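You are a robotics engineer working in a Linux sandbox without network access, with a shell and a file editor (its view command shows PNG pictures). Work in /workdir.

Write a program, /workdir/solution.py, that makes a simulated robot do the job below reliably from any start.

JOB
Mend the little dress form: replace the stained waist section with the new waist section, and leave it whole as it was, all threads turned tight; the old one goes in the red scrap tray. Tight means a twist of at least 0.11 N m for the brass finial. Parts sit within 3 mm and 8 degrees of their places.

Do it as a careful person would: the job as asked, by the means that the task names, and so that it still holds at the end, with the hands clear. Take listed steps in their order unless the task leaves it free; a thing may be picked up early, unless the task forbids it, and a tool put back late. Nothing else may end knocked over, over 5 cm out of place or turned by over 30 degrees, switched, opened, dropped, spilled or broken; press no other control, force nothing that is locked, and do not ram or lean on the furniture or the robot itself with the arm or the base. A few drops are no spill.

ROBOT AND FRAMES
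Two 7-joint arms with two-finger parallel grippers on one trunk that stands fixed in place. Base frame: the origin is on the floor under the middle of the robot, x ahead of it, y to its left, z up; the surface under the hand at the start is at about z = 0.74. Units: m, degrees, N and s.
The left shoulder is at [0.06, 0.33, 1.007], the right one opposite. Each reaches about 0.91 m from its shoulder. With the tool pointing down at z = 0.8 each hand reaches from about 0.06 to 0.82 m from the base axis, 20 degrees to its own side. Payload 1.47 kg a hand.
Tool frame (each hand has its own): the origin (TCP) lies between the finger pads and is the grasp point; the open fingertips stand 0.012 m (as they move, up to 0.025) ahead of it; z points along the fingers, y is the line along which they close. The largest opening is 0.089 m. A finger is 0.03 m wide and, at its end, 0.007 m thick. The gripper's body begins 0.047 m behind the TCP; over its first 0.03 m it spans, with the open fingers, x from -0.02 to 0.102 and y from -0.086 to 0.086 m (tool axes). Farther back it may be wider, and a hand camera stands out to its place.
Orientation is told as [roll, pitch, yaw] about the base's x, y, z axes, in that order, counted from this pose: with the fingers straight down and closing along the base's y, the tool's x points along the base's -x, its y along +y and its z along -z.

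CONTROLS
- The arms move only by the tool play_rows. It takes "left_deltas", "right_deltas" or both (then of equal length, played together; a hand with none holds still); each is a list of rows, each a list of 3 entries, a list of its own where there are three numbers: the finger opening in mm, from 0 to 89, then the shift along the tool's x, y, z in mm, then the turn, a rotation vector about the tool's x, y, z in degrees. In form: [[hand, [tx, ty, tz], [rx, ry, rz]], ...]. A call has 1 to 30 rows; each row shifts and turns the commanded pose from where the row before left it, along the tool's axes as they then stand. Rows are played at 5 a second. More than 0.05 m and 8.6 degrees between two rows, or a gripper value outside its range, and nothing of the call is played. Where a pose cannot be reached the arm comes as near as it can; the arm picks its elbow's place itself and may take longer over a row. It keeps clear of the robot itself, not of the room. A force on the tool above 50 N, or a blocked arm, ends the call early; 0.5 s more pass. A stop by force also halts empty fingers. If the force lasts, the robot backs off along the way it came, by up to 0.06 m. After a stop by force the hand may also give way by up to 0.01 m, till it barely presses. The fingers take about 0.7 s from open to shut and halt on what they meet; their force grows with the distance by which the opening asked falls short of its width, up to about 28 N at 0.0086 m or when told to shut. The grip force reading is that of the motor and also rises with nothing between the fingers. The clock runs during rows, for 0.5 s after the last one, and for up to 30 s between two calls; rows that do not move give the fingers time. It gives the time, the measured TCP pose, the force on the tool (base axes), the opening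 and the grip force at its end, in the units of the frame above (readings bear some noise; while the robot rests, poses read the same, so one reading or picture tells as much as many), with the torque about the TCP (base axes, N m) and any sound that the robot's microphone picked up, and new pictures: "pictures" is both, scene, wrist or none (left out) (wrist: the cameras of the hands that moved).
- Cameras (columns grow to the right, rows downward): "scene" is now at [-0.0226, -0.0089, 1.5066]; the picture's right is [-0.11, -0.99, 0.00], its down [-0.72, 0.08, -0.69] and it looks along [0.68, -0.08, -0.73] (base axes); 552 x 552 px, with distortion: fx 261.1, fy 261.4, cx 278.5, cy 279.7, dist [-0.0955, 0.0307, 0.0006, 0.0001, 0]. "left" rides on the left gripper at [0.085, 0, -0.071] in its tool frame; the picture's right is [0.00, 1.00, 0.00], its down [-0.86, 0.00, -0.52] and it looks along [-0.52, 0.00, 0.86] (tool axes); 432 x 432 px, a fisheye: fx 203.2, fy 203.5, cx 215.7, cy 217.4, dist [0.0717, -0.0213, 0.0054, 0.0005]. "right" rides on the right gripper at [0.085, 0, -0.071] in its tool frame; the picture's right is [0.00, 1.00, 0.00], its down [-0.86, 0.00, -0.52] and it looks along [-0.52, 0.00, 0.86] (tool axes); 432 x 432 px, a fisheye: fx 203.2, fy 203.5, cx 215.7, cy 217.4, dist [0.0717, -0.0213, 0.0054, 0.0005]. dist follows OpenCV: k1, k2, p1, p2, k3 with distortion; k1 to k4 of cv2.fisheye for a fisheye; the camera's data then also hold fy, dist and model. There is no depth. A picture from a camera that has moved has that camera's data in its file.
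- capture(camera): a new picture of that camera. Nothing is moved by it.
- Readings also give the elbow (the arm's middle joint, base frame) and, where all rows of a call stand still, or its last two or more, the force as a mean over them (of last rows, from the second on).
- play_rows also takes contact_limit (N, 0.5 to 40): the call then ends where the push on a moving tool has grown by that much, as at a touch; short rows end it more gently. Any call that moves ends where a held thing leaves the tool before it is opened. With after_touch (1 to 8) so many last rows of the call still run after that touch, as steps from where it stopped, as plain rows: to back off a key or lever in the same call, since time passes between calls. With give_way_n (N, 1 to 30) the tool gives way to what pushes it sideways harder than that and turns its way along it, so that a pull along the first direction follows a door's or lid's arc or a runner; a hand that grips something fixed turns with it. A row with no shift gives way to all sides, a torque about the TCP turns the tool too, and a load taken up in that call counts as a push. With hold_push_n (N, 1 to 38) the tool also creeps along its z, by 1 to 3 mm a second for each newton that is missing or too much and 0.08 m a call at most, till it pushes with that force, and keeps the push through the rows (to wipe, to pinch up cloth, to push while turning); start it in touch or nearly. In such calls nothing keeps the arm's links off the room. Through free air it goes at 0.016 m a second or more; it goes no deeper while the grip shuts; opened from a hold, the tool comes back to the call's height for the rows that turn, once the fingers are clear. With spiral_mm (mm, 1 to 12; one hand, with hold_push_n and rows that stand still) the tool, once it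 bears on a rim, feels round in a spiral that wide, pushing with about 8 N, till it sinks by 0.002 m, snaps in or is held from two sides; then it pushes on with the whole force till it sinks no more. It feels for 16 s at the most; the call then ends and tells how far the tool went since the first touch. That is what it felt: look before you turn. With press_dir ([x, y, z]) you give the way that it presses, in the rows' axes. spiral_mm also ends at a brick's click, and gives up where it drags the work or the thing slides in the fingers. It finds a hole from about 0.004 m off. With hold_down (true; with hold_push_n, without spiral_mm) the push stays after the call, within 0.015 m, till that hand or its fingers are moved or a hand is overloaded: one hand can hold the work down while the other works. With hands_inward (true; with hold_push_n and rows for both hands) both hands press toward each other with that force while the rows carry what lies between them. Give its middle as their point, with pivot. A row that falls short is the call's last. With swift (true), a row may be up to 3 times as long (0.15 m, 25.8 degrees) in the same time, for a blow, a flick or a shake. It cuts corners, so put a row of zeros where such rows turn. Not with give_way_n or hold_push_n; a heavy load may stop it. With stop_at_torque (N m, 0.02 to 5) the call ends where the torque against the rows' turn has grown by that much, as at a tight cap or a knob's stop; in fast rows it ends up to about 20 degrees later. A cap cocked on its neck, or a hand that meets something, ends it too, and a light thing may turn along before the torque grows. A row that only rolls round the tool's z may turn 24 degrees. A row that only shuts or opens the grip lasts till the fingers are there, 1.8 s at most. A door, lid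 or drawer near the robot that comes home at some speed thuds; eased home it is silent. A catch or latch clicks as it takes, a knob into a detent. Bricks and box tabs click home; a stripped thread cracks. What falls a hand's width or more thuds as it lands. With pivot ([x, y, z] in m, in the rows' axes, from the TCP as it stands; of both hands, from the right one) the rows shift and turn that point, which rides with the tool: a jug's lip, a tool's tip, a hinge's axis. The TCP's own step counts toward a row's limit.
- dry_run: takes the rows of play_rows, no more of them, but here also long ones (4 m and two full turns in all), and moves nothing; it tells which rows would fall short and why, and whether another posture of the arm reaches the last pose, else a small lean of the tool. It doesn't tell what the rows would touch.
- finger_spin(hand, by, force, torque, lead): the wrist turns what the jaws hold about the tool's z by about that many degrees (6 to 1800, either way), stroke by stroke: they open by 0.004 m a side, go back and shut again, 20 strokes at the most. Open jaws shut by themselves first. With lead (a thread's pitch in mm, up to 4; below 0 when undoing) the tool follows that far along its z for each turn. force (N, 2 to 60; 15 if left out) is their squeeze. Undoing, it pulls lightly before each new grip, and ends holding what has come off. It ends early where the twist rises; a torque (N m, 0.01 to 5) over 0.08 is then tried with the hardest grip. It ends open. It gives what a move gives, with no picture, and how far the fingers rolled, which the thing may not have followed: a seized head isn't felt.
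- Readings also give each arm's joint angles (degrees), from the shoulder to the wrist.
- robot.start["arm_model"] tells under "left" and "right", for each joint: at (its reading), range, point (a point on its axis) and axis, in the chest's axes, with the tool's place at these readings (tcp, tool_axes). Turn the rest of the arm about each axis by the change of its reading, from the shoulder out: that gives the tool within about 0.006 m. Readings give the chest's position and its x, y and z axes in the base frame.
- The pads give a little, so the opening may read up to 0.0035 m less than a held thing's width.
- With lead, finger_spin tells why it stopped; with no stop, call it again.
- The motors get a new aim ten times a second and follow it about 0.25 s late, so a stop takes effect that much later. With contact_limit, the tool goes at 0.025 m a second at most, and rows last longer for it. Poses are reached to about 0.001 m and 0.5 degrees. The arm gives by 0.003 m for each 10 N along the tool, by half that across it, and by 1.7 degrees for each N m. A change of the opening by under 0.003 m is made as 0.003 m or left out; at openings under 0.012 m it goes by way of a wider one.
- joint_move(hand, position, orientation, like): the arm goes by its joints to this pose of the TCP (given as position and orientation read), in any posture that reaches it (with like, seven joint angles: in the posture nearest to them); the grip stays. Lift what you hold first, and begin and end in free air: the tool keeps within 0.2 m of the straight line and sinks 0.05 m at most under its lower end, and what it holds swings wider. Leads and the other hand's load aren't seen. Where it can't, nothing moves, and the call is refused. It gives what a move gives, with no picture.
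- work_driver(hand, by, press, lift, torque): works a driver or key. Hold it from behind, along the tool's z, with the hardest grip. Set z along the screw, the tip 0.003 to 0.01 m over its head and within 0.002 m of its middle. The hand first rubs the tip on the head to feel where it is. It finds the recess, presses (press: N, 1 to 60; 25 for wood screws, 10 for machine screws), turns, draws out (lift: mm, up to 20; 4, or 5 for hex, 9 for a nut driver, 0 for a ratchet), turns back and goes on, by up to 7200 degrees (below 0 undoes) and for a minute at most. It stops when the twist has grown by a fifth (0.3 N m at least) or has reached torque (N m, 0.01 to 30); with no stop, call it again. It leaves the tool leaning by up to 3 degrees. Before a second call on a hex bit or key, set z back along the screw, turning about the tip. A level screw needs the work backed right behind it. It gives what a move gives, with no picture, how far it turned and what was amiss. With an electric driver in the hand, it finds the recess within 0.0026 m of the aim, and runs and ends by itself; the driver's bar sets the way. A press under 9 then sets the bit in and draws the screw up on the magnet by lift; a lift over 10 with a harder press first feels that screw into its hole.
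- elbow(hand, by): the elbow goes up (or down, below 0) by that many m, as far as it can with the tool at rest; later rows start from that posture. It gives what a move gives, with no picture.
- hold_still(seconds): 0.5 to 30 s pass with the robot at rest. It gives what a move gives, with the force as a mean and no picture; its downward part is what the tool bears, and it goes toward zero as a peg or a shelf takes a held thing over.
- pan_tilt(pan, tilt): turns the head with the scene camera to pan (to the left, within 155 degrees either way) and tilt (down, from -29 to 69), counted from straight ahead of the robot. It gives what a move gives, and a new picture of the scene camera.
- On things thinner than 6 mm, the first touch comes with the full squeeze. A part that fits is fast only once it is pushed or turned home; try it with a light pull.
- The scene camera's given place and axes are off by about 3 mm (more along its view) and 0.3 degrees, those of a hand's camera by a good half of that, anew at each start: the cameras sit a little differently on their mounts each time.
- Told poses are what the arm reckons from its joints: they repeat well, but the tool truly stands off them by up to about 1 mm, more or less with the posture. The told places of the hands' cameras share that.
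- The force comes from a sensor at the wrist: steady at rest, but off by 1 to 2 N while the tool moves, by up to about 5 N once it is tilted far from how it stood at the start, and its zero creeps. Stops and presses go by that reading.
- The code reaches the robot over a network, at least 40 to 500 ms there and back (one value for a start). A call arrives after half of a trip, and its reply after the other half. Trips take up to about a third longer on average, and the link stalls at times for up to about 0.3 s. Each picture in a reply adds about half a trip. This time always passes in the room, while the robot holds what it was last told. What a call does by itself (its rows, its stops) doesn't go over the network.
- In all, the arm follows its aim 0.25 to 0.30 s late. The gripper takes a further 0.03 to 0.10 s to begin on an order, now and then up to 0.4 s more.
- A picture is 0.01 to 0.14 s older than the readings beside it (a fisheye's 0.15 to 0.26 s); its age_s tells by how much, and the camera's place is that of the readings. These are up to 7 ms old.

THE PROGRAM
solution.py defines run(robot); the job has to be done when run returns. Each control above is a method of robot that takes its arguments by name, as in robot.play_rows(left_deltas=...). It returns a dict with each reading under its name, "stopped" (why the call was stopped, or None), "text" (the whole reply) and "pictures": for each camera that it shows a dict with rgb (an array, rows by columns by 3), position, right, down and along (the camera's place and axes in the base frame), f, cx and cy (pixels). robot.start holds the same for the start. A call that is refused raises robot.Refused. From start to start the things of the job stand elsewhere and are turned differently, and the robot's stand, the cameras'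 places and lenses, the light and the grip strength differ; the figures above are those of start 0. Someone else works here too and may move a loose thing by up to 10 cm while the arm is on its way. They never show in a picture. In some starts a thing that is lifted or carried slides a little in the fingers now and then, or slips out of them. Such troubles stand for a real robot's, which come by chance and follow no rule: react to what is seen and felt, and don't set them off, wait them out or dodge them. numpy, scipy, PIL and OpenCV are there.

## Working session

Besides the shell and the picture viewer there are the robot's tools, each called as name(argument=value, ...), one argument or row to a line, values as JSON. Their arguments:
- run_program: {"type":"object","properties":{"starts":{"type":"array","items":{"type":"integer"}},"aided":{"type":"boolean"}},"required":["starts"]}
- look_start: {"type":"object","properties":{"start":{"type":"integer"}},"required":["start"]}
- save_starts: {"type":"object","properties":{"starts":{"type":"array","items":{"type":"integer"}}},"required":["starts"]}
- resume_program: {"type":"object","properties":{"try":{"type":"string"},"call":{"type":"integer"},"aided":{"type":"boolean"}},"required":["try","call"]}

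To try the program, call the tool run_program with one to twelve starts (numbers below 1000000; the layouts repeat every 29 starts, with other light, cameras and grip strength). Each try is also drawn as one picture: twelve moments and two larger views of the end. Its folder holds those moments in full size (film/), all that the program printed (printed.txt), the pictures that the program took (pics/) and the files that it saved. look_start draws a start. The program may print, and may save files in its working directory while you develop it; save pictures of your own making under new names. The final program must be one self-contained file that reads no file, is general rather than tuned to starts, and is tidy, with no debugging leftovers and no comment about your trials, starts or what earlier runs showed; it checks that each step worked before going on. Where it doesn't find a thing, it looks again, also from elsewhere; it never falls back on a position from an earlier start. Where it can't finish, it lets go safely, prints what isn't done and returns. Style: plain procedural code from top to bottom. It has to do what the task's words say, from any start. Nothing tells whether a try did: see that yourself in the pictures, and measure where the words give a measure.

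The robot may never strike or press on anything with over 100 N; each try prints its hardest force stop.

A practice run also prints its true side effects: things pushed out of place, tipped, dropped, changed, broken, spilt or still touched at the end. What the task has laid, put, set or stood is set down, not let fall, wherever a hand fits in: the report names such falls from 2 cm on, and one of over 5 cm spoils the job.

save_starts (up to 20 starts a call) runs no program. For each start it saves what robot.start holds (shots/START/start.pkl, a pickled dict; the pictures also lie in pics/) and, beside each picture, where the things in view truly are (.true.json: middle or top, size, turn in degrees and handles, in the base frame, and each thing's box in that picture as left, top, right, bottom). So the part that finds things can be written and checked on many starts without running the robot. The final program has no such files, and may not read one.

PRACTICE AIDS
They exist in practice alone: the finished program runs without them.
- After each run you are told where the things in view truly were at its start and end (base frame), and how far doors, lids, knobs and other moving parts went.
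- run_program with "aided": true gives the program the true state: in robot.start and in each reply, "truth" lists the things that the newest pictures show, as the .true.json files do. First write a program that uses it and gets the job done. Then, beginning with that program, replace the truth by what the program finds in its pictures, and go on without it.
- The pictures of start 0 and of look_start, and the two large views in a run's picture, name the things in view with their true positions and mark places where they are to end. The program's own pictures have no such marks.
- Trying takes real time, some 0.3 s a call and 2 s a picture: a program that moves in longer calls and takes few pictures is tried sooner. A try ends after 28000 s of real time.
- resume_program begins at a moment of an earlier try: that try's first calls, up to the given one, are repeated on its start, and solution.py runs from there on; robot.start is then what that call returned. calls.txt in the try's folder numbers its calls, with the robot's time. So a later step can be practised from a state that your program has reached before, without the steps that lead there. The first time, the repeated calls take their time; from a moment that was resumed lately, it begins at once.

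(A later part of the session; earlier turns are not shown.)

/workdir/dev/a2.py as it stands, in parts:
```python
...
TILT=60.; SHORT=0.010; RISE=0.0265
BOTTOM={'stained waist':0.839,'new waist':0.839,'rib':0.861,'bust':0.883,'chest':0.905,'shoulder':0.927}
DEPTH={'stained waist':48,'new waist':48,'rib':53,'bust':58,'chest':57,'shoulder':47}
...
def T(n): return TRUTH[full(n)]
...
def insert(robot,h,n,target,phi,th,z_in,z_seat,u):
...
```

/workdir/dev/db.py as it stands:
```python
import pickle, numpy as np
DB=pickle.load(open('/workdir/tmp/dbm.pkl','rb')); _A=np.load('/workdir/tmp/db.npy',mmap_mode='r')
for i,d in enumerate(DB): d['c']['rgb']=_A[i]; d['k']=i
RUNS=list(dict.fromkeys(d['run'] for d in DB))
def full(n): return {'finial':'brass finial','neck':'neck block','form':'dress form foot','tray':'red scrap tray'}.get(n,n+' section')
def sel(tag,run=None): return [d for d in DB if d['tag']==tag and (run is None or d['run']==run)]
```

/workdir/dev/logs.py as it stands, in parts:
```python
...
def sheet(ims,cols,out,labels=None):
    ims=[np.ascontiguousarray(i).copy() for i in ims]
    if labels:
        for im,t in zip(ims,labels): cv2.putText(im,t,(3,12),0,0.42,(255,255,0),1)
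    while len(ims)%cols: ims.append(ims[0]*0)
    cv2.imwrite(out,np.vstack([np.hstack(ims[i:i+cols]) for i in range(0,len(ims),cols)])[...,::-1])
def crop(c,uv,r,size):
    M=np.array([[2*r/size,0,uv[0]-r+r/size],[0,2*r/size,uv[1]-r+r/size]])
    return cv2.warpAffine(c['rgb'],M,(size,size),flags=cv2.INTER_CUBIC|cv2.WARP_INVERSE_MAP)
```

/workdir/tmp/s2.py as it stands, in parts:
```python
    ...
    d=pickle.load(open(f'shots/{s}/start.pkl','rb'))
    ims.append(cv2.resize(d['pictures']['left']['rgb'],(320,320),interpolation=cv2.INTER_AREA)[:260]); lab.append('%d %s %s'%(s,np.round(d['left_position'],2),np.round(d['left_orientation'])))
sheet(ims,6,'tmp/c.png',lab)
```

View /workdir/tmp/a.png

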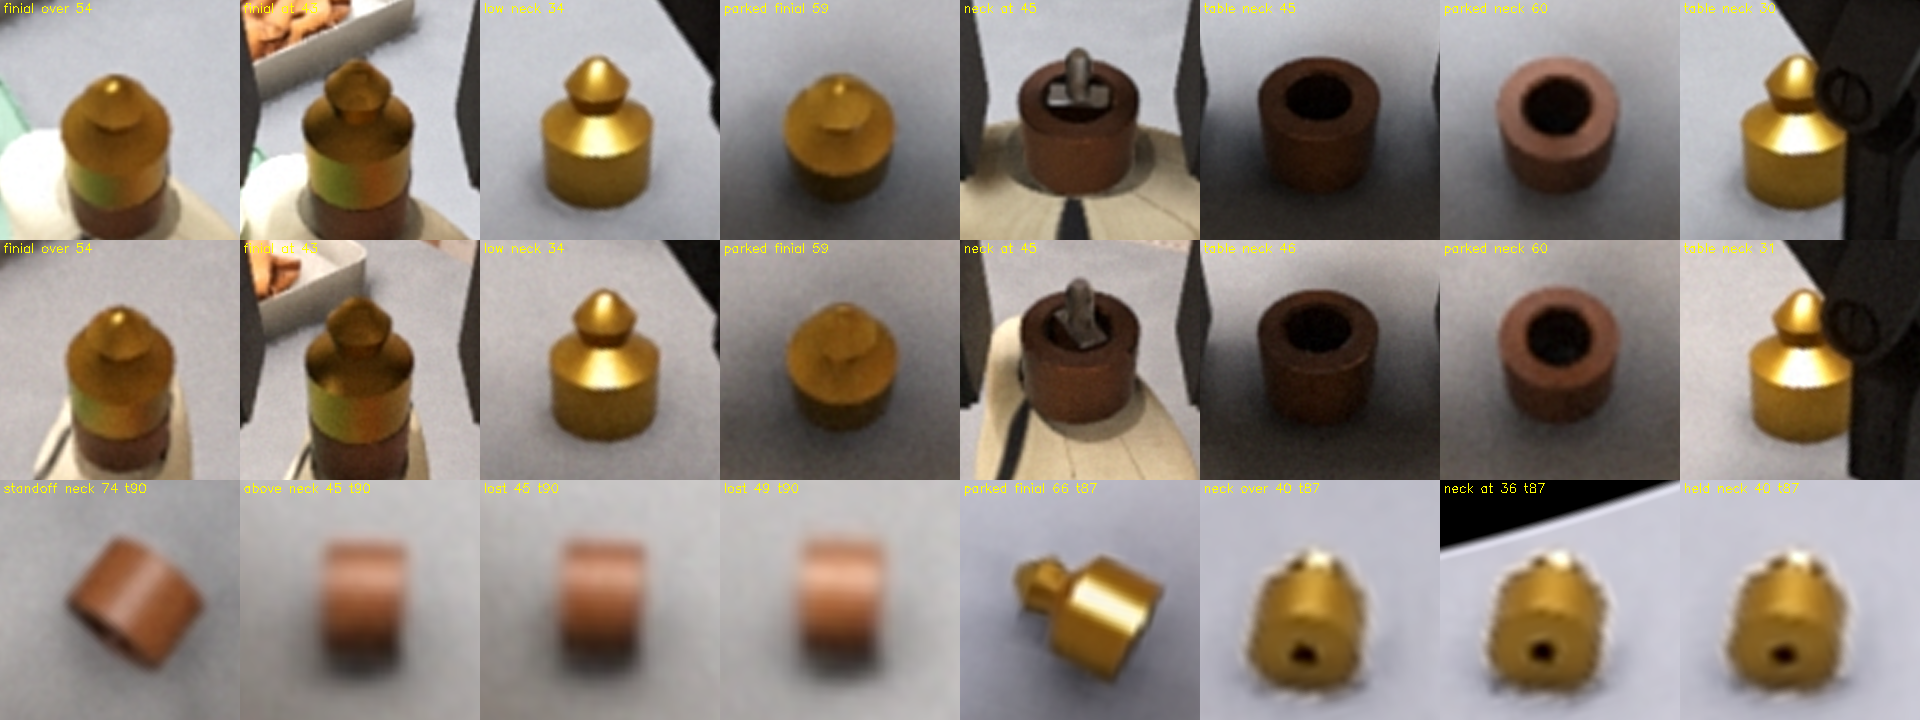

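```bash
cd /workdir && cat > dev/see.py <<'E'
import numpy as np, cv2
from scipy.spatial.transform import Rotation
from scipy.spatial import cKDTree
from scipy.ndimage import gaussian_filter1d

# rings: height, half length, depth to the front, depth to the back (mm), squareness
SEAT=[(0,41,26,30,2.4),(22,43,26,32,2.4)]
RINGS={
 'hip':[(0,42.5,26,31,2.4),(11,39,25,28,2.4),(22,34,23,25,2.4)],
 'waist':[(0,34,23,25,2.4),(11,32,22,22.5,2.4),(22,32.3,22.5,22,2.4)],
 'rib':[(0,32.3,22.5,22,2.4),(11,34,25,22.5,2.4),(22,36.5,29,23.5,2.4)],
 'bust':[(0,36.5,29,23.5,2.4),(11,38,33,24.5,2.4),(22,39,32.5,25,2.4)],
 'chest':[(0,39,32.5,25,2.4),(11,41,28,25,2.4),(22,43,23,24.5,2.4)],
 'shoulder':[(0,43,23,24.5,2.4),(6,46,21,23.5,2.4),(14,38,18,20,2.2),(22,19,14.5,15,2.1)],
 'neck':[(0,14.3,14.3,14.3,2),(20,14.3,14.3,14.3,2)],
 'finial':[(0,13.3,13.3,13.3,2),(15,14,14,14,2),(21,6,6,6,2),(22,5,5,5,2),(27,7.5,7.5,7.5,2),(34,2,2,2,2)],
}
HOLE={'section':[6.8,3.6],'neck':[7.8]}
COLOUR={'cream':(0.42,0.075,0.2,0.055),'brown':(0.65,-0.055,0.4,0.06),'brass':(1.4,0.35,0.6,0.17)}
def ring(z,half,front,back,power):
    t=np.linspace(0,2*np.pi,48,endpoint=False)
    x,y=(np.sign(v)*np.abs(v)**(2/power) for v in (np.cos(t),np.sin(t)))
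    return np.stack([half*x,np.where(y<0,front,back)*y,z+0*t],1)/1000
def project(c,P):
    d=np.asarray(P,float)-c['position']
    x,y,z=d@c['right'],d@c['down'],d@c['along']; k=c['dist']
    r=np.hypot(x,y)+1e-12; t=np.arctan2(r,z); t2=t*t
    s=t*(1+t2*(k[0]+t2*(k[1]+t2*(k[2]+t2*k[3]))))/r
    return np.stack([c['cx']+c['f']*x*s,c['cy']+c['fy']*y*s],-1)
def sample(img,uv):
    uv=uv.astype(np.float32); return cv2.remap(img,uv[...,0],uv[...,1],cv2.INTER_LINEAR)
def chroma(rgb):
    l=np.log(rgb+8); return l[...,0]-l[...,2],l[...,1]-(l[...,0]+l[...,2])/2
def likeness(rgb,colour):
    a,b=chroma(rgb); a0,b0,sa,sb=COLOUR[colour]
    return 1/(1+(((a-a0)/sa)**2+((b-b0)/sb)**2)**2/2)
def prepare(c,white):
    v=dict(c); v['img']=(np.asarray(c['rgb'],np.float32)*np.float32(white)); return v
def silhouette(view,rings,count):
    uv=project(view,rings); low=uv.min((0,1)); scale=400/np.ptp(uv,axis=(0,1)).max()
    px=np.round((uv-low)*scale+2).astype(np.int32); mask=np.zeros((405,405),np.uint8)
    for k in range(max(1,len(px)-1)): cv2.fillConvexPoly(mask,cv2.convexHull(px[k:k+2].reshape(-1,2)),1)
    line=max(cv2.findContours(mask,cv2.RETR_EXTERNAL,cv2.CHAIN_APPROX_NONE)[0],key=len)[:,0].astype(float)
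    pick=np.linspace(0,len(line),count,endpoint=False).astype(int)
    tangent=gaussian_filter1d(line,6,0,order=1,mode='wrap')[pick]
    line=(gaussian_filter1d(line,3,0,mode='wrap')[pick]-2)/scale+low
    normal=np.stack([-tangent[:,1],tangent[:,0]],1)/np.linalg.norm(tangent,axis=1)[:,None]
    return line,normal,rings.reshape(-1,3)[cKDTree(uv.reshape(-1,2)).query(line)[1]]
def edges(view,line,normal,reach,colour,hole):
    s=np.arange(-reach-2.5,reach+2.6,0.5)
    rgb=sample(view['img'],line[:,None]+s[:,None]*normal[:,None])
    like=likeness(gaussian_filter1d(rgb,1.0,1),colour)
    g=gaussian_filter1d(rgb,1.4,1,order=1)/(rgb.mean((1,2),keepdims=True)+15)*4
    strength=np.sqrt(g.mean(2)**2+4*(g[...,0]-g[...,2])**2+16*(g[...,1]-(g[...,0]+g[...,2])/2)**2)
    inner,outer,mid=like[:,:-10],like[:,10:],strength[:,5:-5]
    peak=(mid>=strength[:,4:-6])&(mid>strength[:,6:-4])
    merit=peak*mid/(mid+0.25)*(inner+0.1)*(1 if hole else 1.15-outer)
    k=(merit/(1+(s[5:-5]/(0.7*reach))**2)).argmax(1); i=np.arange(len(k))
    a,b,c=strength[i,k+4],strength[i,k+5],strength[i,k+6]
    return s[k+5]+np.clip(0.25*(a-c)/np.minimum(a-2*b+c,-1e-6),-0.3,0.3),np.minimum(merit[i,k]/0.4,1)
def model(name):
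    rings=np.array([ring(*r) for r in RINGS[name]]); top=RINGS[name][-1][0]
    if name=='finial': return dict(rings=rings,hole=None,colour='brass')
    if name=='neck': return dict(rings=rings,hole=ring(top,*HOLE['neck']*3,2)[None],colour='brown')
    a,b=HOLE['section']; return dict(rings=rings,hole=ring(top,a,b,b,20)[None],colour='cream')
def fit(view,m,p,R,free,reaches=(10,7,5,3,3,2,2),trace=None):
    """free: spread of x, y, z (m) and of the turns about x, y, z (rad), base axes"""
    free=np.asarray(free,float); total=np.zeros(6); p=np.array(p,float)
    for reach in reaches:
        line,normal,at=silhouette(view,m['rings']@R.T+p,100)
        off,w=edges(view,line,normal,reach,m['colour'],False)
        if m['hole'] is not None and reach<=3:
            l2,n2,a2=silhouette(view,m['hole']@R.T+p,24); o2,w2=edges(view,l2,-n2,reach,m['colour'],True)
            line,normal,at,off,w=(np.concatenate(x) for x in ((line,l2),(normal,-n2),(at,a2),(off,o2),(w,w2)))
        moves=np.concatenate([np.broadcast_to(np.eye(3)[:,None],(3,len(at),3)),np.cross(np.eye(3)[:,None],at-p)])
        J=((project(view,at+1e-5*moves)-project(view,at))*normal).sum(2).T*1e5*free
        step=np.zeros(6)
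        for spread in (reach/2,reach/4,max(reach/6,0.4)):
            ww=w/(1+((off-J@step)/spread)**2)
            step=np.linalg.solve(J.T@(J*ww[:,None])+2*np.eye(6),J.T@(ww*off)-2*total)
        total+=step; p=p+(step*free)[:3]; R=Rotation.from_rotvec((step*free)[3:]).as_matrix()@R
    good=w/(1+((off-J@step)/0.8)**2)
    if trace is not None: trace.update(line=line,normal=normal,off=off,w=w,good=good)
    return p,R,good[:100].mean(),good[100:].mean() if len(good)>100 else 0
def Rz(a): return Rotation.from_euler('z',a,degrees=True).as_matrix()
def yaw_of(R): return np.degrees(np.arctan2(R[1,0],R[0,0]))
E
cat > dev/ev.py <<'E'
import sys; sys.path.insert(0,'/workdir/dev')
from db import *; from see import *; from logs import sheet, crop
import see
np.set_printoptions(precision=2,suppress=True,linewidth=200)
WHITE={}
for run in RUNS:
    for d in sel('start',run):
        ys=(0.36,0.5) if d['h']=='left' else (-0.4,-0.25)
        g=np.array([[x,y,0.74] for x in np.arange(0.33,0.42,0.01) for y in np.arange(*ys,0.01)])
        w=np.median(sample(np.float32(d['c']['rgb']),project(d['c'],g)[None])[0],0); WHITE[run,d['h']]=w.mean()/w
def V(d): return prepare(d['c'],WHITE[d['run'],d['h']])
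OFF={'waist':1,'rib':-2,'bust':-4,'chest':-3,'shoulder':1,'neck':0,'finial':0}
HT={'neck':.02,'finial':.034}
def kind(n): return n.split()[-1]
def tpose(d,n):
    t=d['truth'][full(n)]; R=Rz(t['yaw']); return np.array(t['centre'])-R@[0,OFF[kind(n)]/1000,HT.get(n,.022)/2],R
def fresh(d,n): t=d['truth'].get(full(n)); return t and t['when']==d['now']['t'] and t['tilt']<3
def draw(v,tr,size=300):
    ctr=(tr['line'].min(0)+tr['line'].max(0))/2; r=np.ptp(tr['line'],axis=0).max()*0.65
    im=np.ascontiguousarray(crop(dict(rgb=np.array(v['rgb'])),ctr,r,size)); f=lambda q:tuple(np.round(((q-ctr+r)*size/2/r-0.5)*16).astype(int))
    for l,n,o,g in zip(tr['line'],tr['normal'],tr['off'],tr['good']):
        cv2.circle(im,f(l),12,(0,0,255),-1,cv2.LINE_AA,4); cv2.circle(im,f(l+n*o),14,(int(255*(1-g)),int(255*g),0),-1,cv2.LINE_AA,4)
    return im
E
cat > tmp/s6.py <<'E'
import sys; sys.path.insert(0,'dev')
from ev import *
import time
ims=[];lab=[]
for tag in ['over','table','standoff']:
  for n in ['new waist','rib','bust','chest','shoulder','neck','finial']:
    d=[d for d in sel(tag+' '+n,'014_start9')][-1]; v=V(d); p,R=tpose(d,n); tr={}; t0=time.time()
    p1,R1,q,qh=fit(v,model(kind(n)),p+[0.002,0.002,0],R,[.01,.01,1e-4,1e-4,1e-4,.3],trace=tr)
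    ims.append(draw(v,tr,270)); lab.append('%s %.2f %.2f'%((p1-p)[:2]*1000,q,qh))
print(time.time()-t0)
sheet(ims,7,'tmp/a.png',lab)
E
python3 tmp/s6.py
```

```text
0.013335704803466797
```

View /workdir/tmp/a.png

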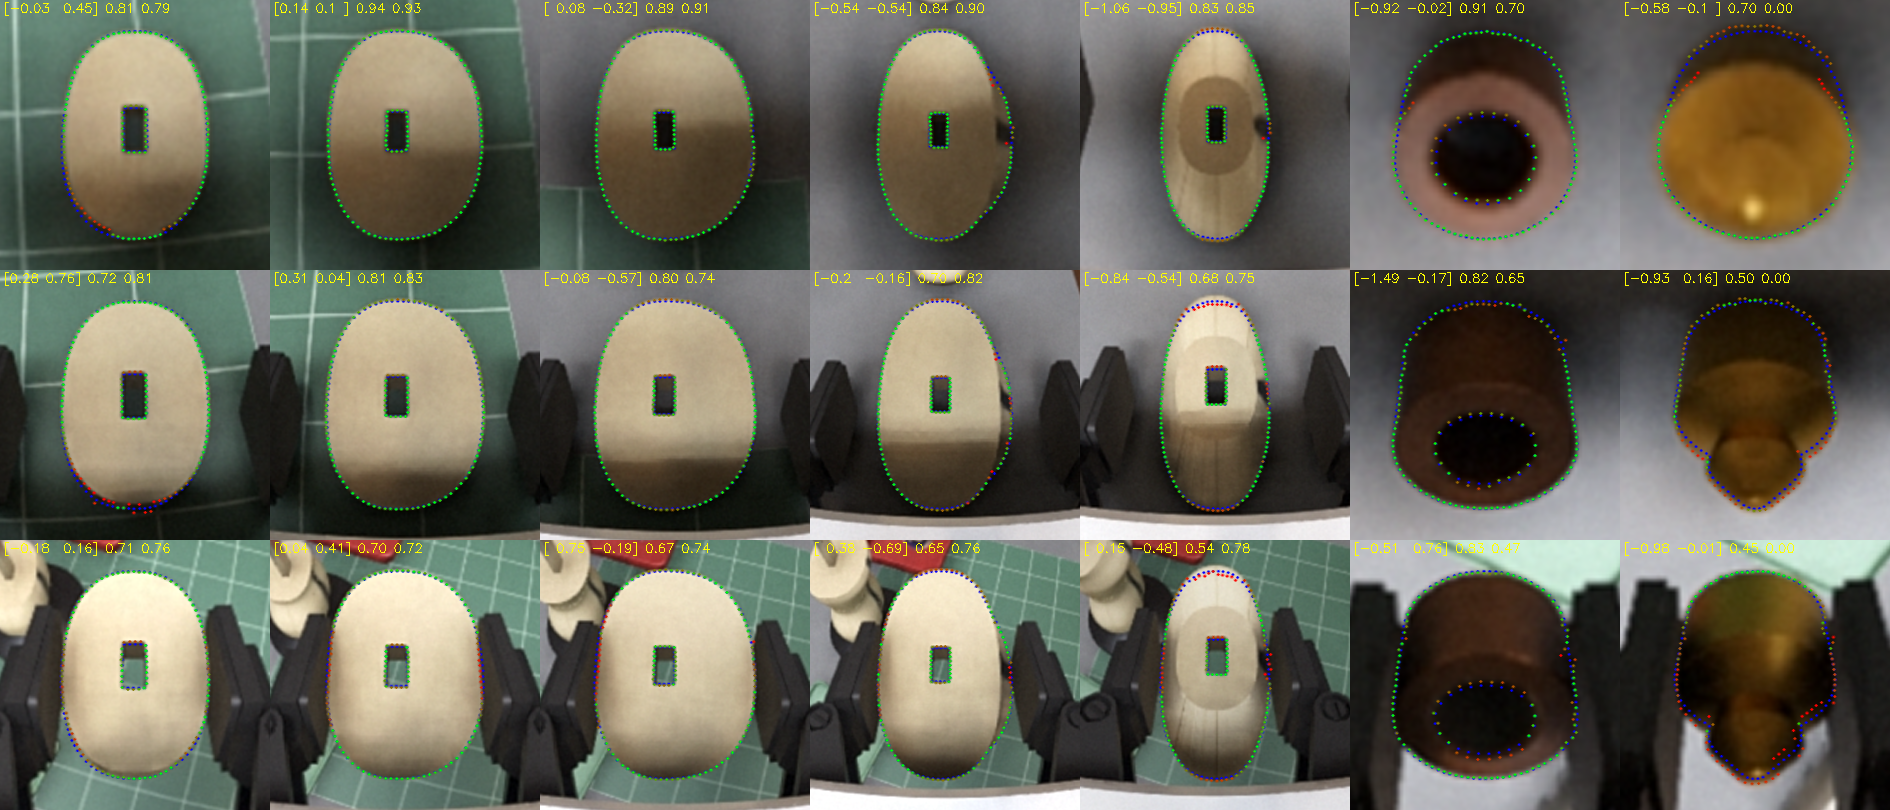

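```bash
cd /workdir && cat > dev/calib.py <<'E'
import sys; sys.path.insert(0,'/workdir/dev')
from ev import *
import pickle
# heights above the seat's underside
BODY=np.array([(0,41,26,30,2.4),(11,43,26,32,2.4),(22,42.5,26,31,2.4),(33,39,25,28,2.4),(44,34,23,25,2.4),(55,32,22,22.5,2.4),(66,32.3,22.5,22,2.4),(77,34,25,22.5,2.4),(88,36.5,29,23.5,2.4),(99,38,33,24.5,2.4),(110,39,32.5,25,2.4),(121,41,28,25,2.4),(132,43,23,24.5,2.4),(138,46,21,23.5,2.4),(143,44,19,21,2.4),(148,35,17,18,2.2),(154,19,14.5,15,2.1)],float)
NECK=np.array([(0,14.3),(10,14.3),(20,14.3)],float); FIN=np.array([(0,13.3),(15,14),(21,6),(22,5),(27,7.5),(31,5),(34,2)],float); H=np.array([6.8,3.6,7.8])
SPAN={'waist':(44,66),'rib':(66,88),'bust':(88,110),'chest':(110,132),'shoulder':(132,154)}
x0=np.r_[BODY[:,1:].ravel(),NECK[:,1],FIN.ravel()[1:-2],FIN[-1,1],H]; sig=np.r_[np.tile([3,3,3,.3],len(BODY)),[1]*3,[1.5]*(FIN.size-2),[1]*3]
def unpack(x):
    B=BODY.copy(); n=B[:,1:].size; B[:,1:]=x[:n].reshape(-1,4); N=NECK.copy(); N[:,1]=x[n:n+3]; f=x[n+3:-3]; F=np.r_[0,f[:-1],34,f[-1]].reshape(-1,2); return B,N,F,x[-3:]
def build(x):
    B,N,F,H=unpack(x); M={}; R=np.array([ring(*r) for r in B])
    for k,(lo,hi) in SPAN.items():
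        M[k]=dict(rings=R[(B[:,0]>=lo)&(B[:,0]<=hi)]-[0,0,lo/1000],hole=ring(22,H[0],H[1],H[1],20)[None],colour='cream')
    for hi in (44,66,88,110,132,154): M[hi]=dict(rings=R[B[:,0]<=hi],hole=None,colour='cream')
    M['neck']=dict(rings=np.array([ring(z,r,r,r,2) for z,r in N]),hole=ring(20,H[2],H[2],H[2],2)[None],colour='brown')
    M['finial']=dict(rings=np.array([ring(z,r,r,r,2) for z,r in F]),hole=None,colour='brass')
    return M
obs=[]
for d in DB:
    if d['tag']=='start': continue
    for n in ['new waist','rib','bust','chest','shoulder','neck','finial']:
        if not fresh(d,n): continue
        p,R=tpose(d,n); dist=np.linalg.norm(p-d['c']['position']); uv=project(d['c'],p+[0,0,.011])
        on=np.linalg.norm(p[:2]-d['truth']['dress form foot']['centre'][:2])<0.06
        if (on and n!='finial') or dist>0.27 or full(n) in d['held'].values() or uv[1]>330 or np.linalg.norm(uv-216)>170: continue
        if uv[1]>230 and abs(uv[0]-216)>20: continue
        obs.append([d,kind(n),p,R])
    t=d['tag'].split(' ',1)
    if t[0] in('post','standoff','on') and kind(t[1]) in SPAN and fresh(d,'form'):
        F=d['truth']['dress form foot']; obs.append([d,SPAN[kind(t[1])][t[0]!='standoff'],np.array(F['centre'][:2]+[0.795]),Rz(F['yaw'])])
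    if d['tag'] in('standoff neck','neck over') and fresh(d,'form'):
        F=d['truth']['dress form foot']; obs.append([d,154,np.array(F['centre'][:2]+[0.795]),Rz(F['yaw'])])
import collections; print(collections.Counter(o[1] for o in obs))
x=x0.copy()
for it in range(5):
    M=build(x); dM=[build(x+np.eye(len(x))[i]*0.01*sig) for i in range(len(x))]
    D={k:np.array([np.concatenate([(m[k][f]-M[k][f]).reshape(-1,3) for f in('rings','hole') if M[k][f] is not None]) for m in dM])*100 for k in M}
    A=np.eye(len(x))*10; b=-10*(x-x0)/sig; Q=collections.defaultdict(list)
    for d,k,p0,R0 in obs:
        v=V(d); tr={}; free=np.array([.005,.005,.0002,1e-4,1e-4,.1]); m=M[k]
        p,R,q,qh=fit(v,m,p0,R0,free,reaches=(5,3,3,2),trace=tr); Q[k].append(q)
        if q<0.4: continue
        pts=np.concatenate([m[f].reshape(-1,3) for f in('rings','hole') if m[f] is not None])@R.T+p; uv=project(v,pts); nr=m['rings'].size//3
        idx=np.r_[cKDTree(uv[:nr]).query(tr['line'][:100])[1],nr+cKDTree(uv[nr:]).query(tr['line'][100:])[1] if m['hole'] is not None else []].astype(int); at=pts[idx]
        G=np.stack([((project(v,at+1e-5*e)-project(v,at))*tr['normal']).sum(1)*1e5 for e in np.eye(3)],1)
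        Js=np.einsum('pnk,nk->np',D[k][:,idx]@R.T,G); Jp=np.c_[G,np.cross(at-p,G)]*free
        w=tr['w']/(1+(tr['off']/1.0)**2); S=np.linalg.inv(Jp.T@(Jp*w[:,None])+2*np.eye(6)); C=Js.T@(Jp*w[:,None])
        A+=Js.T@(Js*w[:,None])-C@S@C.T; b+=Js.T@(w*tr['off'])-C@S@Jp.T@(w*tr['off'])
    x=x+np.linalg.solve(A+np.eye(len(x))*50,b)*sig
    print(it,{k:round(float(np.median(q)),2) for k,q in Q.items()},flush=True)
for a in unpack(x): print(np.round(a,2).tolist())
E
time python3 dev/calib.py
```

```text
Counter({'finial': 123, 'bust': 103, 'chest': 102, 'shoulder': 99, 'rib': 95, 'neck': 81, 'waist': 75, 154: 53, 88: 40, 66: 40, 132: 38, 110: 36, 44: 14})
0 {'finial': 0.67, 154: 0.64, 'neck': 0.87, 132: 0.78, 'shoulder': 0.71, 110: 0.77, 'chest': 0.68, 88: 0.81, 'bust': 0.75, 66: 0.82, 'waist': 0.63, 'rib': 0.75, 44: 0.72}
1 {'finial': 0.78, 154: 0.65, 'neck': 0.89, 132: 0.81, 'shoulder': 0.78, 110: 0.8, 'chest': 0.76, 88: 0.81, 'bust': 0.78, 66: 0.86, 'waist': 0.81, 'rib': 0.79, 44: 0.71}
2 {'finial': 0.78, 154: 0.66, 'neck': 0.89, 132: 0.82, 'shoulder': 0.78, 110: 0.79, 'chest': 0.77, 88: 0.82, 'bust': 0.79, 66: 0.86, 'waist': 0.83, 'rib': 0.79, 44: 0.7}
3 {'finial': 0.79, 154: 0.67, 'neck': 0.89, 132: 0.83, 'shoulder': 0.78, 110: 0.79, 'chest': 0.77, 88: 0.82, 'bust': 0.79, 66: 0.87, 'waist': 0.84, 'rib': 0.79, 44: 0.7}
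4 {'finial': 0.79, 154: 0.67, 'neck': 0.88, 132: 0.83, 'shoulder': 0.78, 110: 0.8, 'chest': 0.77, 88: 0.81, 'bust': 0.78, 66: 0.87, 'waist': 0.85, 'rib': 0.8, 44: 0.7}
[[0.0, 41.79, 26.24, 28.79, 2.38], [11.0, 42.97, 26.33, 32.33, 2.29], [22.0, 42.83, 26.41, 31.35, 2.3], [33.0, 38.89, 25.34, 27.79, 2.39], [44.0, 33.25, 23.22, 23.84, 2.36], [55.0, 31.65, 22.12, 22.03, 2.4], [66.0, 31.44, 22.49, 21.49, 2.35], [77.0, 33.87, 23.78, 21.6, 2.34], [88.0, 36.68, 29.19, 23.7, 2.34], [99.0, 37.9, 33.44, 23.64, 2.48], [110.0, 39.19, 32.11, 24.68, 2.34], [121.0, 39.99, 26.97, 24.74, 2.3], [132.0, 43.0, 22.83, 23.99, 2.36], [138.0, 46.28, 20.62, 22.62, 2.41], [143.0, 44.55, 19.19, 20.55, 2.42], [148.0, 35.3, 17.74, 18.23, 2.21], [154.0, 18.84, 14.56, 15.09, 2.09]]
[[0.0, 13.83], [10.0, 13.96], [20.0, 14.28]]
[[0.0, 13.38], [17.23, 13.45], [21.02, 6.03], [22.0, 5.0], [27.75, 7.64], [31.22, 5.0], [34.0, 2.28]]
[7.02, 3.58, 8.05]
real	0m36.557s
user	1m10.979s
sys	0m0.449s
```

```bash
cd /workdir && python3 - <<'E'
import re
s=open('dev/see.py').read()
a=s.index('# rings:'); b=s.index('COLOUR=')
s=s[:a]+'''BODY=[(0,41.8,26.2,28.8),(11,43,26.3,32.3),(22,42.8,26.4,31.3),(33,38.9,25.3,27.8),(44,33.2,23.2,23.8),(55,31.6,22.1,22),(66,31.4,22.5,21.5),(77,33.9,23.8,21.6),(88,36.7,29.2,23.7),(99,38,33.5,23.8),(110,39.2,32.1,24.7),(121,40,27,24.7),(132,43,22.8,24),(138,46.3,20.6,22.6),(143,44.6,19.2,20.6),(148,35,17.6,18.1),(154,18.6,14.4,14.9)]
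SPAN={'waist':(44,66),'rib':(66,88),'bust':(88,110),'chest':(110,132),'shoulder':(132,154)}
FINIAL=[(0,13.4),(17.2,13.45),(21,6),(22,5),(27.7,7.6),(31.2,5),(34,2.3)]
'''+s[b:]
a=s.index('def model('); b=s.index('def fit(')
s=s[:a]+'''def model(name):
    if name=='finial': return dict(rings=np.array([ring(z,r,r,r,2) for z,r in FINIAL]),hole=None,colour='brass')
    if name=='neck': return dict(rings=np.array([ring(z,14.1,14.1,14.1,2) for z in (0,10,20)]),hole=ring(20,8,8,8,2)[None],colour='brown')
    if name not in SPAN: return dict(rings=np.array([ring(*r,2.35) for r in BODY if r[0]<=name]),hole=None,colour='cream')
    lo,hi=SPAN[name]
    return dict(rings=np.array([ring(r[0]-lo,*r[1:],2.35) for r in BODY if lo<=r[0]<=hi]),hole=ring(22,7,3.6,3.6,20)[None],colour='cream')
'''+s[b:]
open('dev/see.py','w').write(s)
E
cat > tmp/s7.py <<'E'
import sys; sys.path.insert(0,'dev')
from ev import *
rng=np.random.default_rng(0)
def tool(d):
    h=d['h']; return np.array(d['now'][h+'_position']),Rotation.from_euler('xyz',d['now'][h+'_orientation'],degrees=True).as_matrix()@np.diag([-1.,1,-1])
def form(d,top):
    F=d['truth']['dress form foot']; p0=np.array(F['centre'][:2]+[0.795])
    p,R,q,_=fit(V(d),model(top),p0+np.r_[rng.normal(0,.003,2),0],Rz(F['yaw']+rng.normal(0,5)),[.02,.02,1e-4,1e-4,1e-4,.3])
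    return (p-p0)[:2]*1000,yaw_of(R)-F['yaw'],q
for run in RUNS[1::2]:
    print(run)
    for n in ['shoulder','chest','bust','rib','stained waist']:
        k=kind(n); s='  %-8s'%k
        for d in sel('post '+n,run)[:1]:
            e,y,q=form(d,SPAN[k][1]); s+=' post %s %4.1f q%.2f'%(e,y,q)
        for d in sel('held '+n,run)[:1]:
            p0,R0=tpose(d,n); F=np.array(d['truth']['dress form foot']['centre'])
            p,R,q,qh=fit(V(d),model(k),p0,R0,[.005,.005,.004,.07,.07,.1]); top=p+R@[0,0,.022]
            s+=' | held bot %s top %s z%4.1f tilt %s %4.1f q%.2f %.2f'%((p-F)[:2]*1000,(top-F)[:2]*1000,(p-p0)[2]*1000,np.degrees(R[:2,2]).round(1),yaw_of(R)-d['truth']['dress form foot']['yaw'],q,qh)
        for d in sel('standoff '+n.replace('stained','new'),run)[:1]:
            e,y,q=form(d,SPAN[k][0]); s+=' | standoff %s %4.1f q%.2f'%(e,y,q)
        print(s)
E
python3 tmp/s7.py
```

```text
011_start1
  shoulder post [0.85 1.9 ] -0.6 q0.75 | held bot [0.22 1.81] top [0.01 1.34] z 1.0 tilt [-0.5 -1.2]  0.2 q0.65 0.74
  chest    post [1.69 1.39]  0.4 q0.84 | held bot [1.56 0.59] top [1.2  0.53] z 0.5 tilt [-0.9 -0.2]  0.6 q0.79 0.80
  bust     post [1.66 1.74]  0.2 q0.89 | held bot [1.08 1.52] top [1.13 1.31] z 0.2 tilt [ 0.1 -0.5]  0.4 q0.74 0.79 | standoff [-5.93 -1.43]  5.9 q0.07
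  rib      post [0.7  2.86]  0.0 q0.92 | held bot [2.4  0.15] top [ 2.34 -0.32] z-0.8 tilt [-0.2 -1.2]  0.5 q0.67 0.84 | standoff [-11.34  -1.48]  3.1 q0.10
  waist    post [1.9  2.04]  0.2 q0.92 | held bot [2.3  1.95] top [1.42 1.25] z 0.3 tilt [-2.3 -1.8]  0.3 q0.70 0.80 | standoff [14.34 -8.04] -2.8 q0.09
011_start3
  shoulder post [-0.03 -2.57] -0.4 q0.75 | held bot [-1.83 -2.23] top [-2.05 -2.02] z 3.4 tilt [-0.6  0.5] -0.0 q0.72 0.98
  chest    post [ 0.01 -3.29] -0.0 q0.74 | held bot [-1.6  -2.03] top [-1.83 -1.87] z 1.4 tilt [-0.6  0.4]  0.1 q0.83 0.91
  bust     post [-0.68 -2.82]  1.3 q0.74 | held bot [-1.94 -2.15] top [-1.8  -1.92] z 1.1 tilt [0.4 0.6]  0.4 q0.85 0.87 | standoff [-9.17 -2.6 ] -3.2 q0.11
  rib      post [ 0.05 -2.63]  1.3 q0.78 | held bot [-1.02 -2.88] top [-1.25 -2.56] z 1.2 tilt [-0.6  0.8]  0.2 q0.68 0.90 | standoff [  7.62 -14.57] 12.8 q0.07
  waist    post [ 0.48 -2.14]  1.2 q0.87 | held bot [-1.6  -0.53] top [-1.32 -0.4 ] z 2.8 tilt [0.7 0.3]  0.8 q0.81 0.91 | standoff [10.29  9.12]  3.1 q0.16
014_start5
  shoulder post [ 0.08 -0.62] -0.5 q0.80 | held bot [ 1.34 -0.91] top [ 1.36 -1.37] z 0.6 tilt [ 0.1 -1.2]  0.3 q0.65 0.84 | standoff [0.9  0.54]  1.3 q0.80
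  chest    post [0.31 0.37]  0.2 q0.87 | held bot [-0.84  0.9 ] top [-1.03  0.84] z 0.0 tilt [-0.5 -0.2]  0.8 q0.84 0.68 | standoff [0.62 0.37]  0.6 q0.75
  bust     post [0.28 0.7 ]  0.3 q0.87 | held bot [0.02 0.25] top [0.36 0.09] z-1.2 tilt [ 0.9 -0.4]  0.3 q0.76 0.77 | standoff [0.67 0.99]  1.4 q0.67
  rib      post [0.19 0.61]  0.3 q0.88 | held bot [0.22 0.09] top [ 0.41 -0.03] z-1.2 tilt [ 0.5 -0.3]  0.3 q0.69 0.70 | standoff [0.32 0.46]  1.1 q0.72
  waist    post [-0.49 -0.34]  0.3 q0.86 | held bot [1.04 0.68] top [ 0.16 -0.08] z-0.2 tilt [-2.3 -2. ]  0.5 q0.77 0.74 | standoff [-0.03  1.03]  0.6 q0.74
014_start7
  shoulder post [1.89 1.56] -0.2 q0.81 | held bot [0.53 0.68] top [0.38 0.37] z 0.3 tilt [-0.4 -0.8]  0.5 q0.76 0.79 | standoff [3.12 0.83]  1.6 q0.80
  chest    post [1.23 0.55]  0.2 q0.85 | held bot [2.52 0.63] top [2.37 0.37] z 0.0 tilt [-0.4 -0.7]  0.6 q0.84 0.83 | standoff [2.17 0.68]  0.8 q0.76
  bust     post [1.83 0.78] -0.2 q0.88 | held bot [1.18 1.23] top [1.5  1.09] z-0.6 tilt [ 0.8 -0.4]  0.3 q0.82 0.77 | standoff [3.07 1.64]  1.0 q0.74
  rib      post [1.52 0.65]  0.2 q0.89 | held bot [1.45 0.86] top [1.48 0.42] z-0.4 tilt [ 0.1 -1.1]  0.6 q0.74 0.85 | standoff [2.84 1.87]  1.5 q0.76
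  waist    post [1.93 0.64]  0.3 q0.92 | held bot [3.9  0.89] top [2.78 0.33] z-0.4 tilt [-2.9 -1.4]  0.2 q0.82 0.74 | standoff [2.62 1.3 ]  1.1 q0.70
014_start9
  shoulder post [-0.82 -1.6 ]  0.2 q0.84 | held bot [-1.33 -0.42] top [-1.31 -0.14] z 1.5 tilt [0.  0.7] -0.1 q0.76 0.92 | standoff [ 1.1  -1.04] -0.8 q0.81
  chest    post [-1.09 -2.58]  0.2 q0.81 | held bot [-1.91 -1.16] top [-2.08 -1.18] z 0.6 tilt [-0.4 -0.1] -0.4 q0.84 0.83 | standoff [ 1.03 -2.03] -1.5 q0.79
  bust     post [-0.82 -1.44]  0.6 q0.85 | held bot [-0.79 -0.93] top [-0.6  -0.83] z 0.3 tilt [0.5 0.2]  0.3 q0.83 0.78 | standoff [ 0.82 -1.54] -1.1 q0.74
  rib      post [-0.97 -2.8 ]  0.8 q0.89 | held bot [-1.47 -1.36] top [-1.66 -1.05] z-0.2 tilt [-0.5  0.8]  0.0 q0.71 0.85 | standoff [ 0.65 -1.23] -0.9 q0.77
  waist    post [-1.01 -2.62]  0.7 q0.92 | held bot [-0.55  0.3 ] top [-0.51  0.11] z 1.5 tilt [ 0.1 -0.5]  0.3 q0.81 0.90 | standoff [ 0.31 -1.25]  0.3 q0.75
014_start11
  shoulder post [-1.54 -1.69]  0.9 q0.54 | held bot [-0.55 -3.1 ] top [-0.52 -2.98] z-3.4 tilt [0.1 0.3] -0.4 q0.72 0.93 | standoff [-1.46  0.8 ]  2.9 q0.64
  chest    post [-1.48 -0.76] -0.0 q0.62 | held bot [-1.04 -3.79] top [-1.28 -3.84] z-4.1 tilt [-0.6 -0.1] -0.4 q0.87 0.91 | standoff [-3.07  1.25]  3.6 q0.65
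  bust     post [-1.68 -3.25] -2.2 q0.67 | held bot [ 0.03 -3.6 ] top [ 0.21 -3.59] z-5.8 tilt [0.5 0. ]  0.3 q0.82 0.85 | standoff [-2.49  1.19]  4.0 q0.68
  rib      post [-2.39 -4.01] -1.9 q0.64 | held bot [ 1.96 -2.5 ] top [ 1.92 -2.3 ] z-6.1 tilt [-0.1  0.5]  0.0 q0.78 0.91 | standoff [-2.69 -0.89]  2.8 q0.66
  waist    post [-0.38 -3.11]  0.0 q0.80 | held bot [ 1.64 -2.64] top [ 2.02 -2.64] z-4.1 tilt [1. 0.]  0.9 q0.84 0.87 | standoff [-2.11 -0.7 ]  3.1 q0.69
014_start13
  shoulder post [ 0.07 -1.91] -0.1 q0.87 | held bot [ 0.69 -0.61] top [ 0.59 -0.4 ] z-0.2 tilt [-0.2  0.6] -0.3 q0.75 0.90 | standoff [ 1.34 -0.96] -0.1 q0.72
  chest    post [ 1.31 -2.79] -0.4 q0.89 | held bot [-0.64 -2.6 ] top [-0.97 -2.55] z-1.7 tilt [-0.9  0.1] -0.4 q0.81 0.90 | standoff [ 1.1  -1.38]  0.5 q0.74
  bust     post [ 0.69 -2.69]  0.0 q0.87 | held bot [-0.31 -1.57] top [-0.37 -1.49] z-2.4 tilt [-0.2  0.2]  0.2 q0.79 0.80 | standoff [0.75 0.14]  1.7 q0.70
  rib      post [ 1.15 -2.47] -0.6 q0.90 | held bot [ 0.77 -2.61] top [ 0.55 -2.39] z-2.1 tilt [-0.6  0.6] -0.1 q0.73 0.83 | standoff [ 1.96 -1.89]  0.0 q0.68
  waist    post [ 0.76 -2.69] -0.2 q0.91 | held bot [-0.09 -1.93] top [ 0.35 -1.82] z-0.6 tilt [1.2 0.3] -0.1 q0.82 0.83 | standoff [ 1.18 -1.36]  0.6 q0.89
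014_start15
  shoulder post [-2.33 -4.89] -16.6 q0.16 | held bot [-124.78   72.13] top [-125.7    72.15] z 2.6 tilt [-2.4  0. ] 14.2 q0.51 0.96
  chest    post [ -4.32 -12.17] 12.2 q0.21 | held bot [-87.03  57.41] top [-87.19  57.36] z 0.1 tilt [-0.4 -0.1]  2.3 q0.33 0.04
  bust     post [-4.93  2.28] 10.2 q0.22 | held bot [-42.08  26.17] top [-41.86  25.66] z-0.6 tilt [ 0.6 -1.3] -2.0 q0.18 0.38
  rib      post [-1.17  9.94] -8.7 q0.22 | held bot [-12.53   7.17] top [-12.61   7.15] z-0.6 tilt [-0.2 -0. ]  2.3 q0.23 0.11
  waist    post [0.77 6.85] -17.8 q0.22 | held bot [11.68 -5.31] top [11.58 -5.02] z 1.4 tilt [-0.2  0.8]  0.9 q0.25 0.25 | standoff [-13.09  -4.45] -1.2 q0.15
```

```bash
cd /workdir && cat > tmp/s8.py <<'E'
import sys; sys.path.insert(0,'dev')
from ev import *
rng=np.random.default_rng(0); ims=[];lab=[]
for run in RUNS[4:]:
    s=run; P=[]
    for d in sel('finial far',run)[:1]+sel('finial over',run)[:1]+sel('finial at',run)[:3]:
        p0,R=tpose(d,'finial'); tr={}; v=V(d)
        p,R,q,_=fit(v,model('finial'),p0+np.r_[rng.normal(0,.002,2),0],R,[.01,.01,.002,1e-4,1e-4,1e-4],trace=tr)
        s+=' %s q%.2f'%(((p-p0)*1000).round(1),q); P.append((p-p0)[:2]*1000)
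        if run in RUNS[4:8]: ims.append(draw(v,tr,190))
    c=(P[2]+P[3])/2; r=(P[2]-P[3])/2; e=P[4]-c
    print(s,'| c',c,'third-roll miss',min(np.linalg.norm(e-k*np.array([-r[1],r[0]])) for k in(1,-1)).round(2))
sheet(ims,10,'tmp/a.png')
E
python3 tmp/s8.py
```

```text
014_start4 [-1.7 -0.3 -0.5] q0.84 [-0.5  0.1  0.6] q0.86 [-1.2 -0.7 -0. ] q0.87 [1.5 0.7 0.5] q0.79 [ 0.7 -1.1 -0.1] q0.87 | c [0.13 0.01] third-roll miss 0.21
014_start5 [-1.4 -0.9 -0.9] q0.84 [-1.6 -1.2 -2. ] q0.84 [-1.6 -1.1 -1.6] q0.80 [ 1.4  1.  -1.8] q0.80 [ 1.2 -1.2 -2.1] q0.88 | c [-0.11 -0.04] third-roll miss 0.38
014_start6 [-0.3 -0.5  0.4] q0.82 [0.2 0.2 0.1] q0.86 [-0.3  0.1  1. ] q0.85 [-0.3  0.4  0.7] q0.84 [-0.2  0.7  0.5] q0.92 | c [-0.3   0.29] third-roll miss 0.48
014_start7 [ 1.3 -2.1  0.7] q0.81 [ 1.  -1.  -0.3] q0.83 [ 0.7 -1.3  1.5] q0.79 [-2.   2.3  2. ] q0.79 [1.  1.4 1.3] q0.84 | c [-0.68  0.5 ] third-roll miss 0.5
014_start8 [-3.5 -1.2 -1.2] q0.85 [-2.  -1.5 -1.5] q0.88 [-2.  -1.3 -2. ] q0.86 [ 2.5  1.2 -1.2] q0.84 [ 1.1 -2.4 -1.5] q0.89 | c [ 0.27 -0.05] third-roll miss 0.42
014_start9 [-2.6 -1.8  1.4] q0.84 [-2.6 -1.3  0.5] q0.87 [-2.2 -1.7  2. ] q0.84 [1.3 1.5 2. ] q0.83 [ 1.  -1.7  1.9] q0.86 | c [-0.44 -0.08] third-roll miss 0.22
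014_start10 [-3.  -1.9  0.5] q0.87 [-2.6 -1.8  0.3] q0.88 [-2.5 -2.3  0.2] q0.83 [3.2 0.7 0.5] q0.81 [ 1.7 -3.5  0.4] q0.89 | c [ 0.36 -0.77] third-roll miss 0.2
014_start11 [-0.8  1.4  1.3] q0.83 [-0.8  0.6  0.7] q0.84 [-0.5  1.6  0.6] q0.77 [-2.  -0.2 -0.1] q0.90 [-0.5  1.9 -0.1] q0.81 | c [-1.21  0.68] third-roll miss 1.66
014_start12 [ 0.6 -1.8  0.2] q0.86 [ 1.1 -0.1  1.5] q0.87 [ 0.6 -0.5  2.2] q0.82 [-0.1  2.8  2.5] q0.84 [1.9 1.5 2.2] q0.83 | c [0.25 1.16] third-roll miss 0.05
014_start13 [-0.4 -2.4 -0.6] q0.88 [ 0.3 -1.5 -0.4] q0.86 [ 0.2 -1.2 -1.2] q0.87 [ 0.9  0.6 -0.3] q0.81 [ 1.5 -0.5 -0.7] q0.88 | c [ 0.53 -0.28] third-roll miss 0.2
014_start14 [-1.4 -2.8  0.1] q0.90 [-1.  -2.3 -0.2] q0.86 [-1.  -2.6 -0.5] q0.84 [0.1 3.6 0.7] q0.83 [2.7 0.1 0.2] q0.87 | c [-0.45  0.53] third-roll miss 0.2
014_start15 [ 0.2  2.  -0.8] q0.83 [-0.5  2.  -1.1] q0.82 [ 0.4  2.2 -1.8] q0.85 [-0.7 -1.1 -1.4] q0.83 [-1.9  1.4 -1.3] q0.84 | c [-0.16  0.56] third-roll miss 0.29
```

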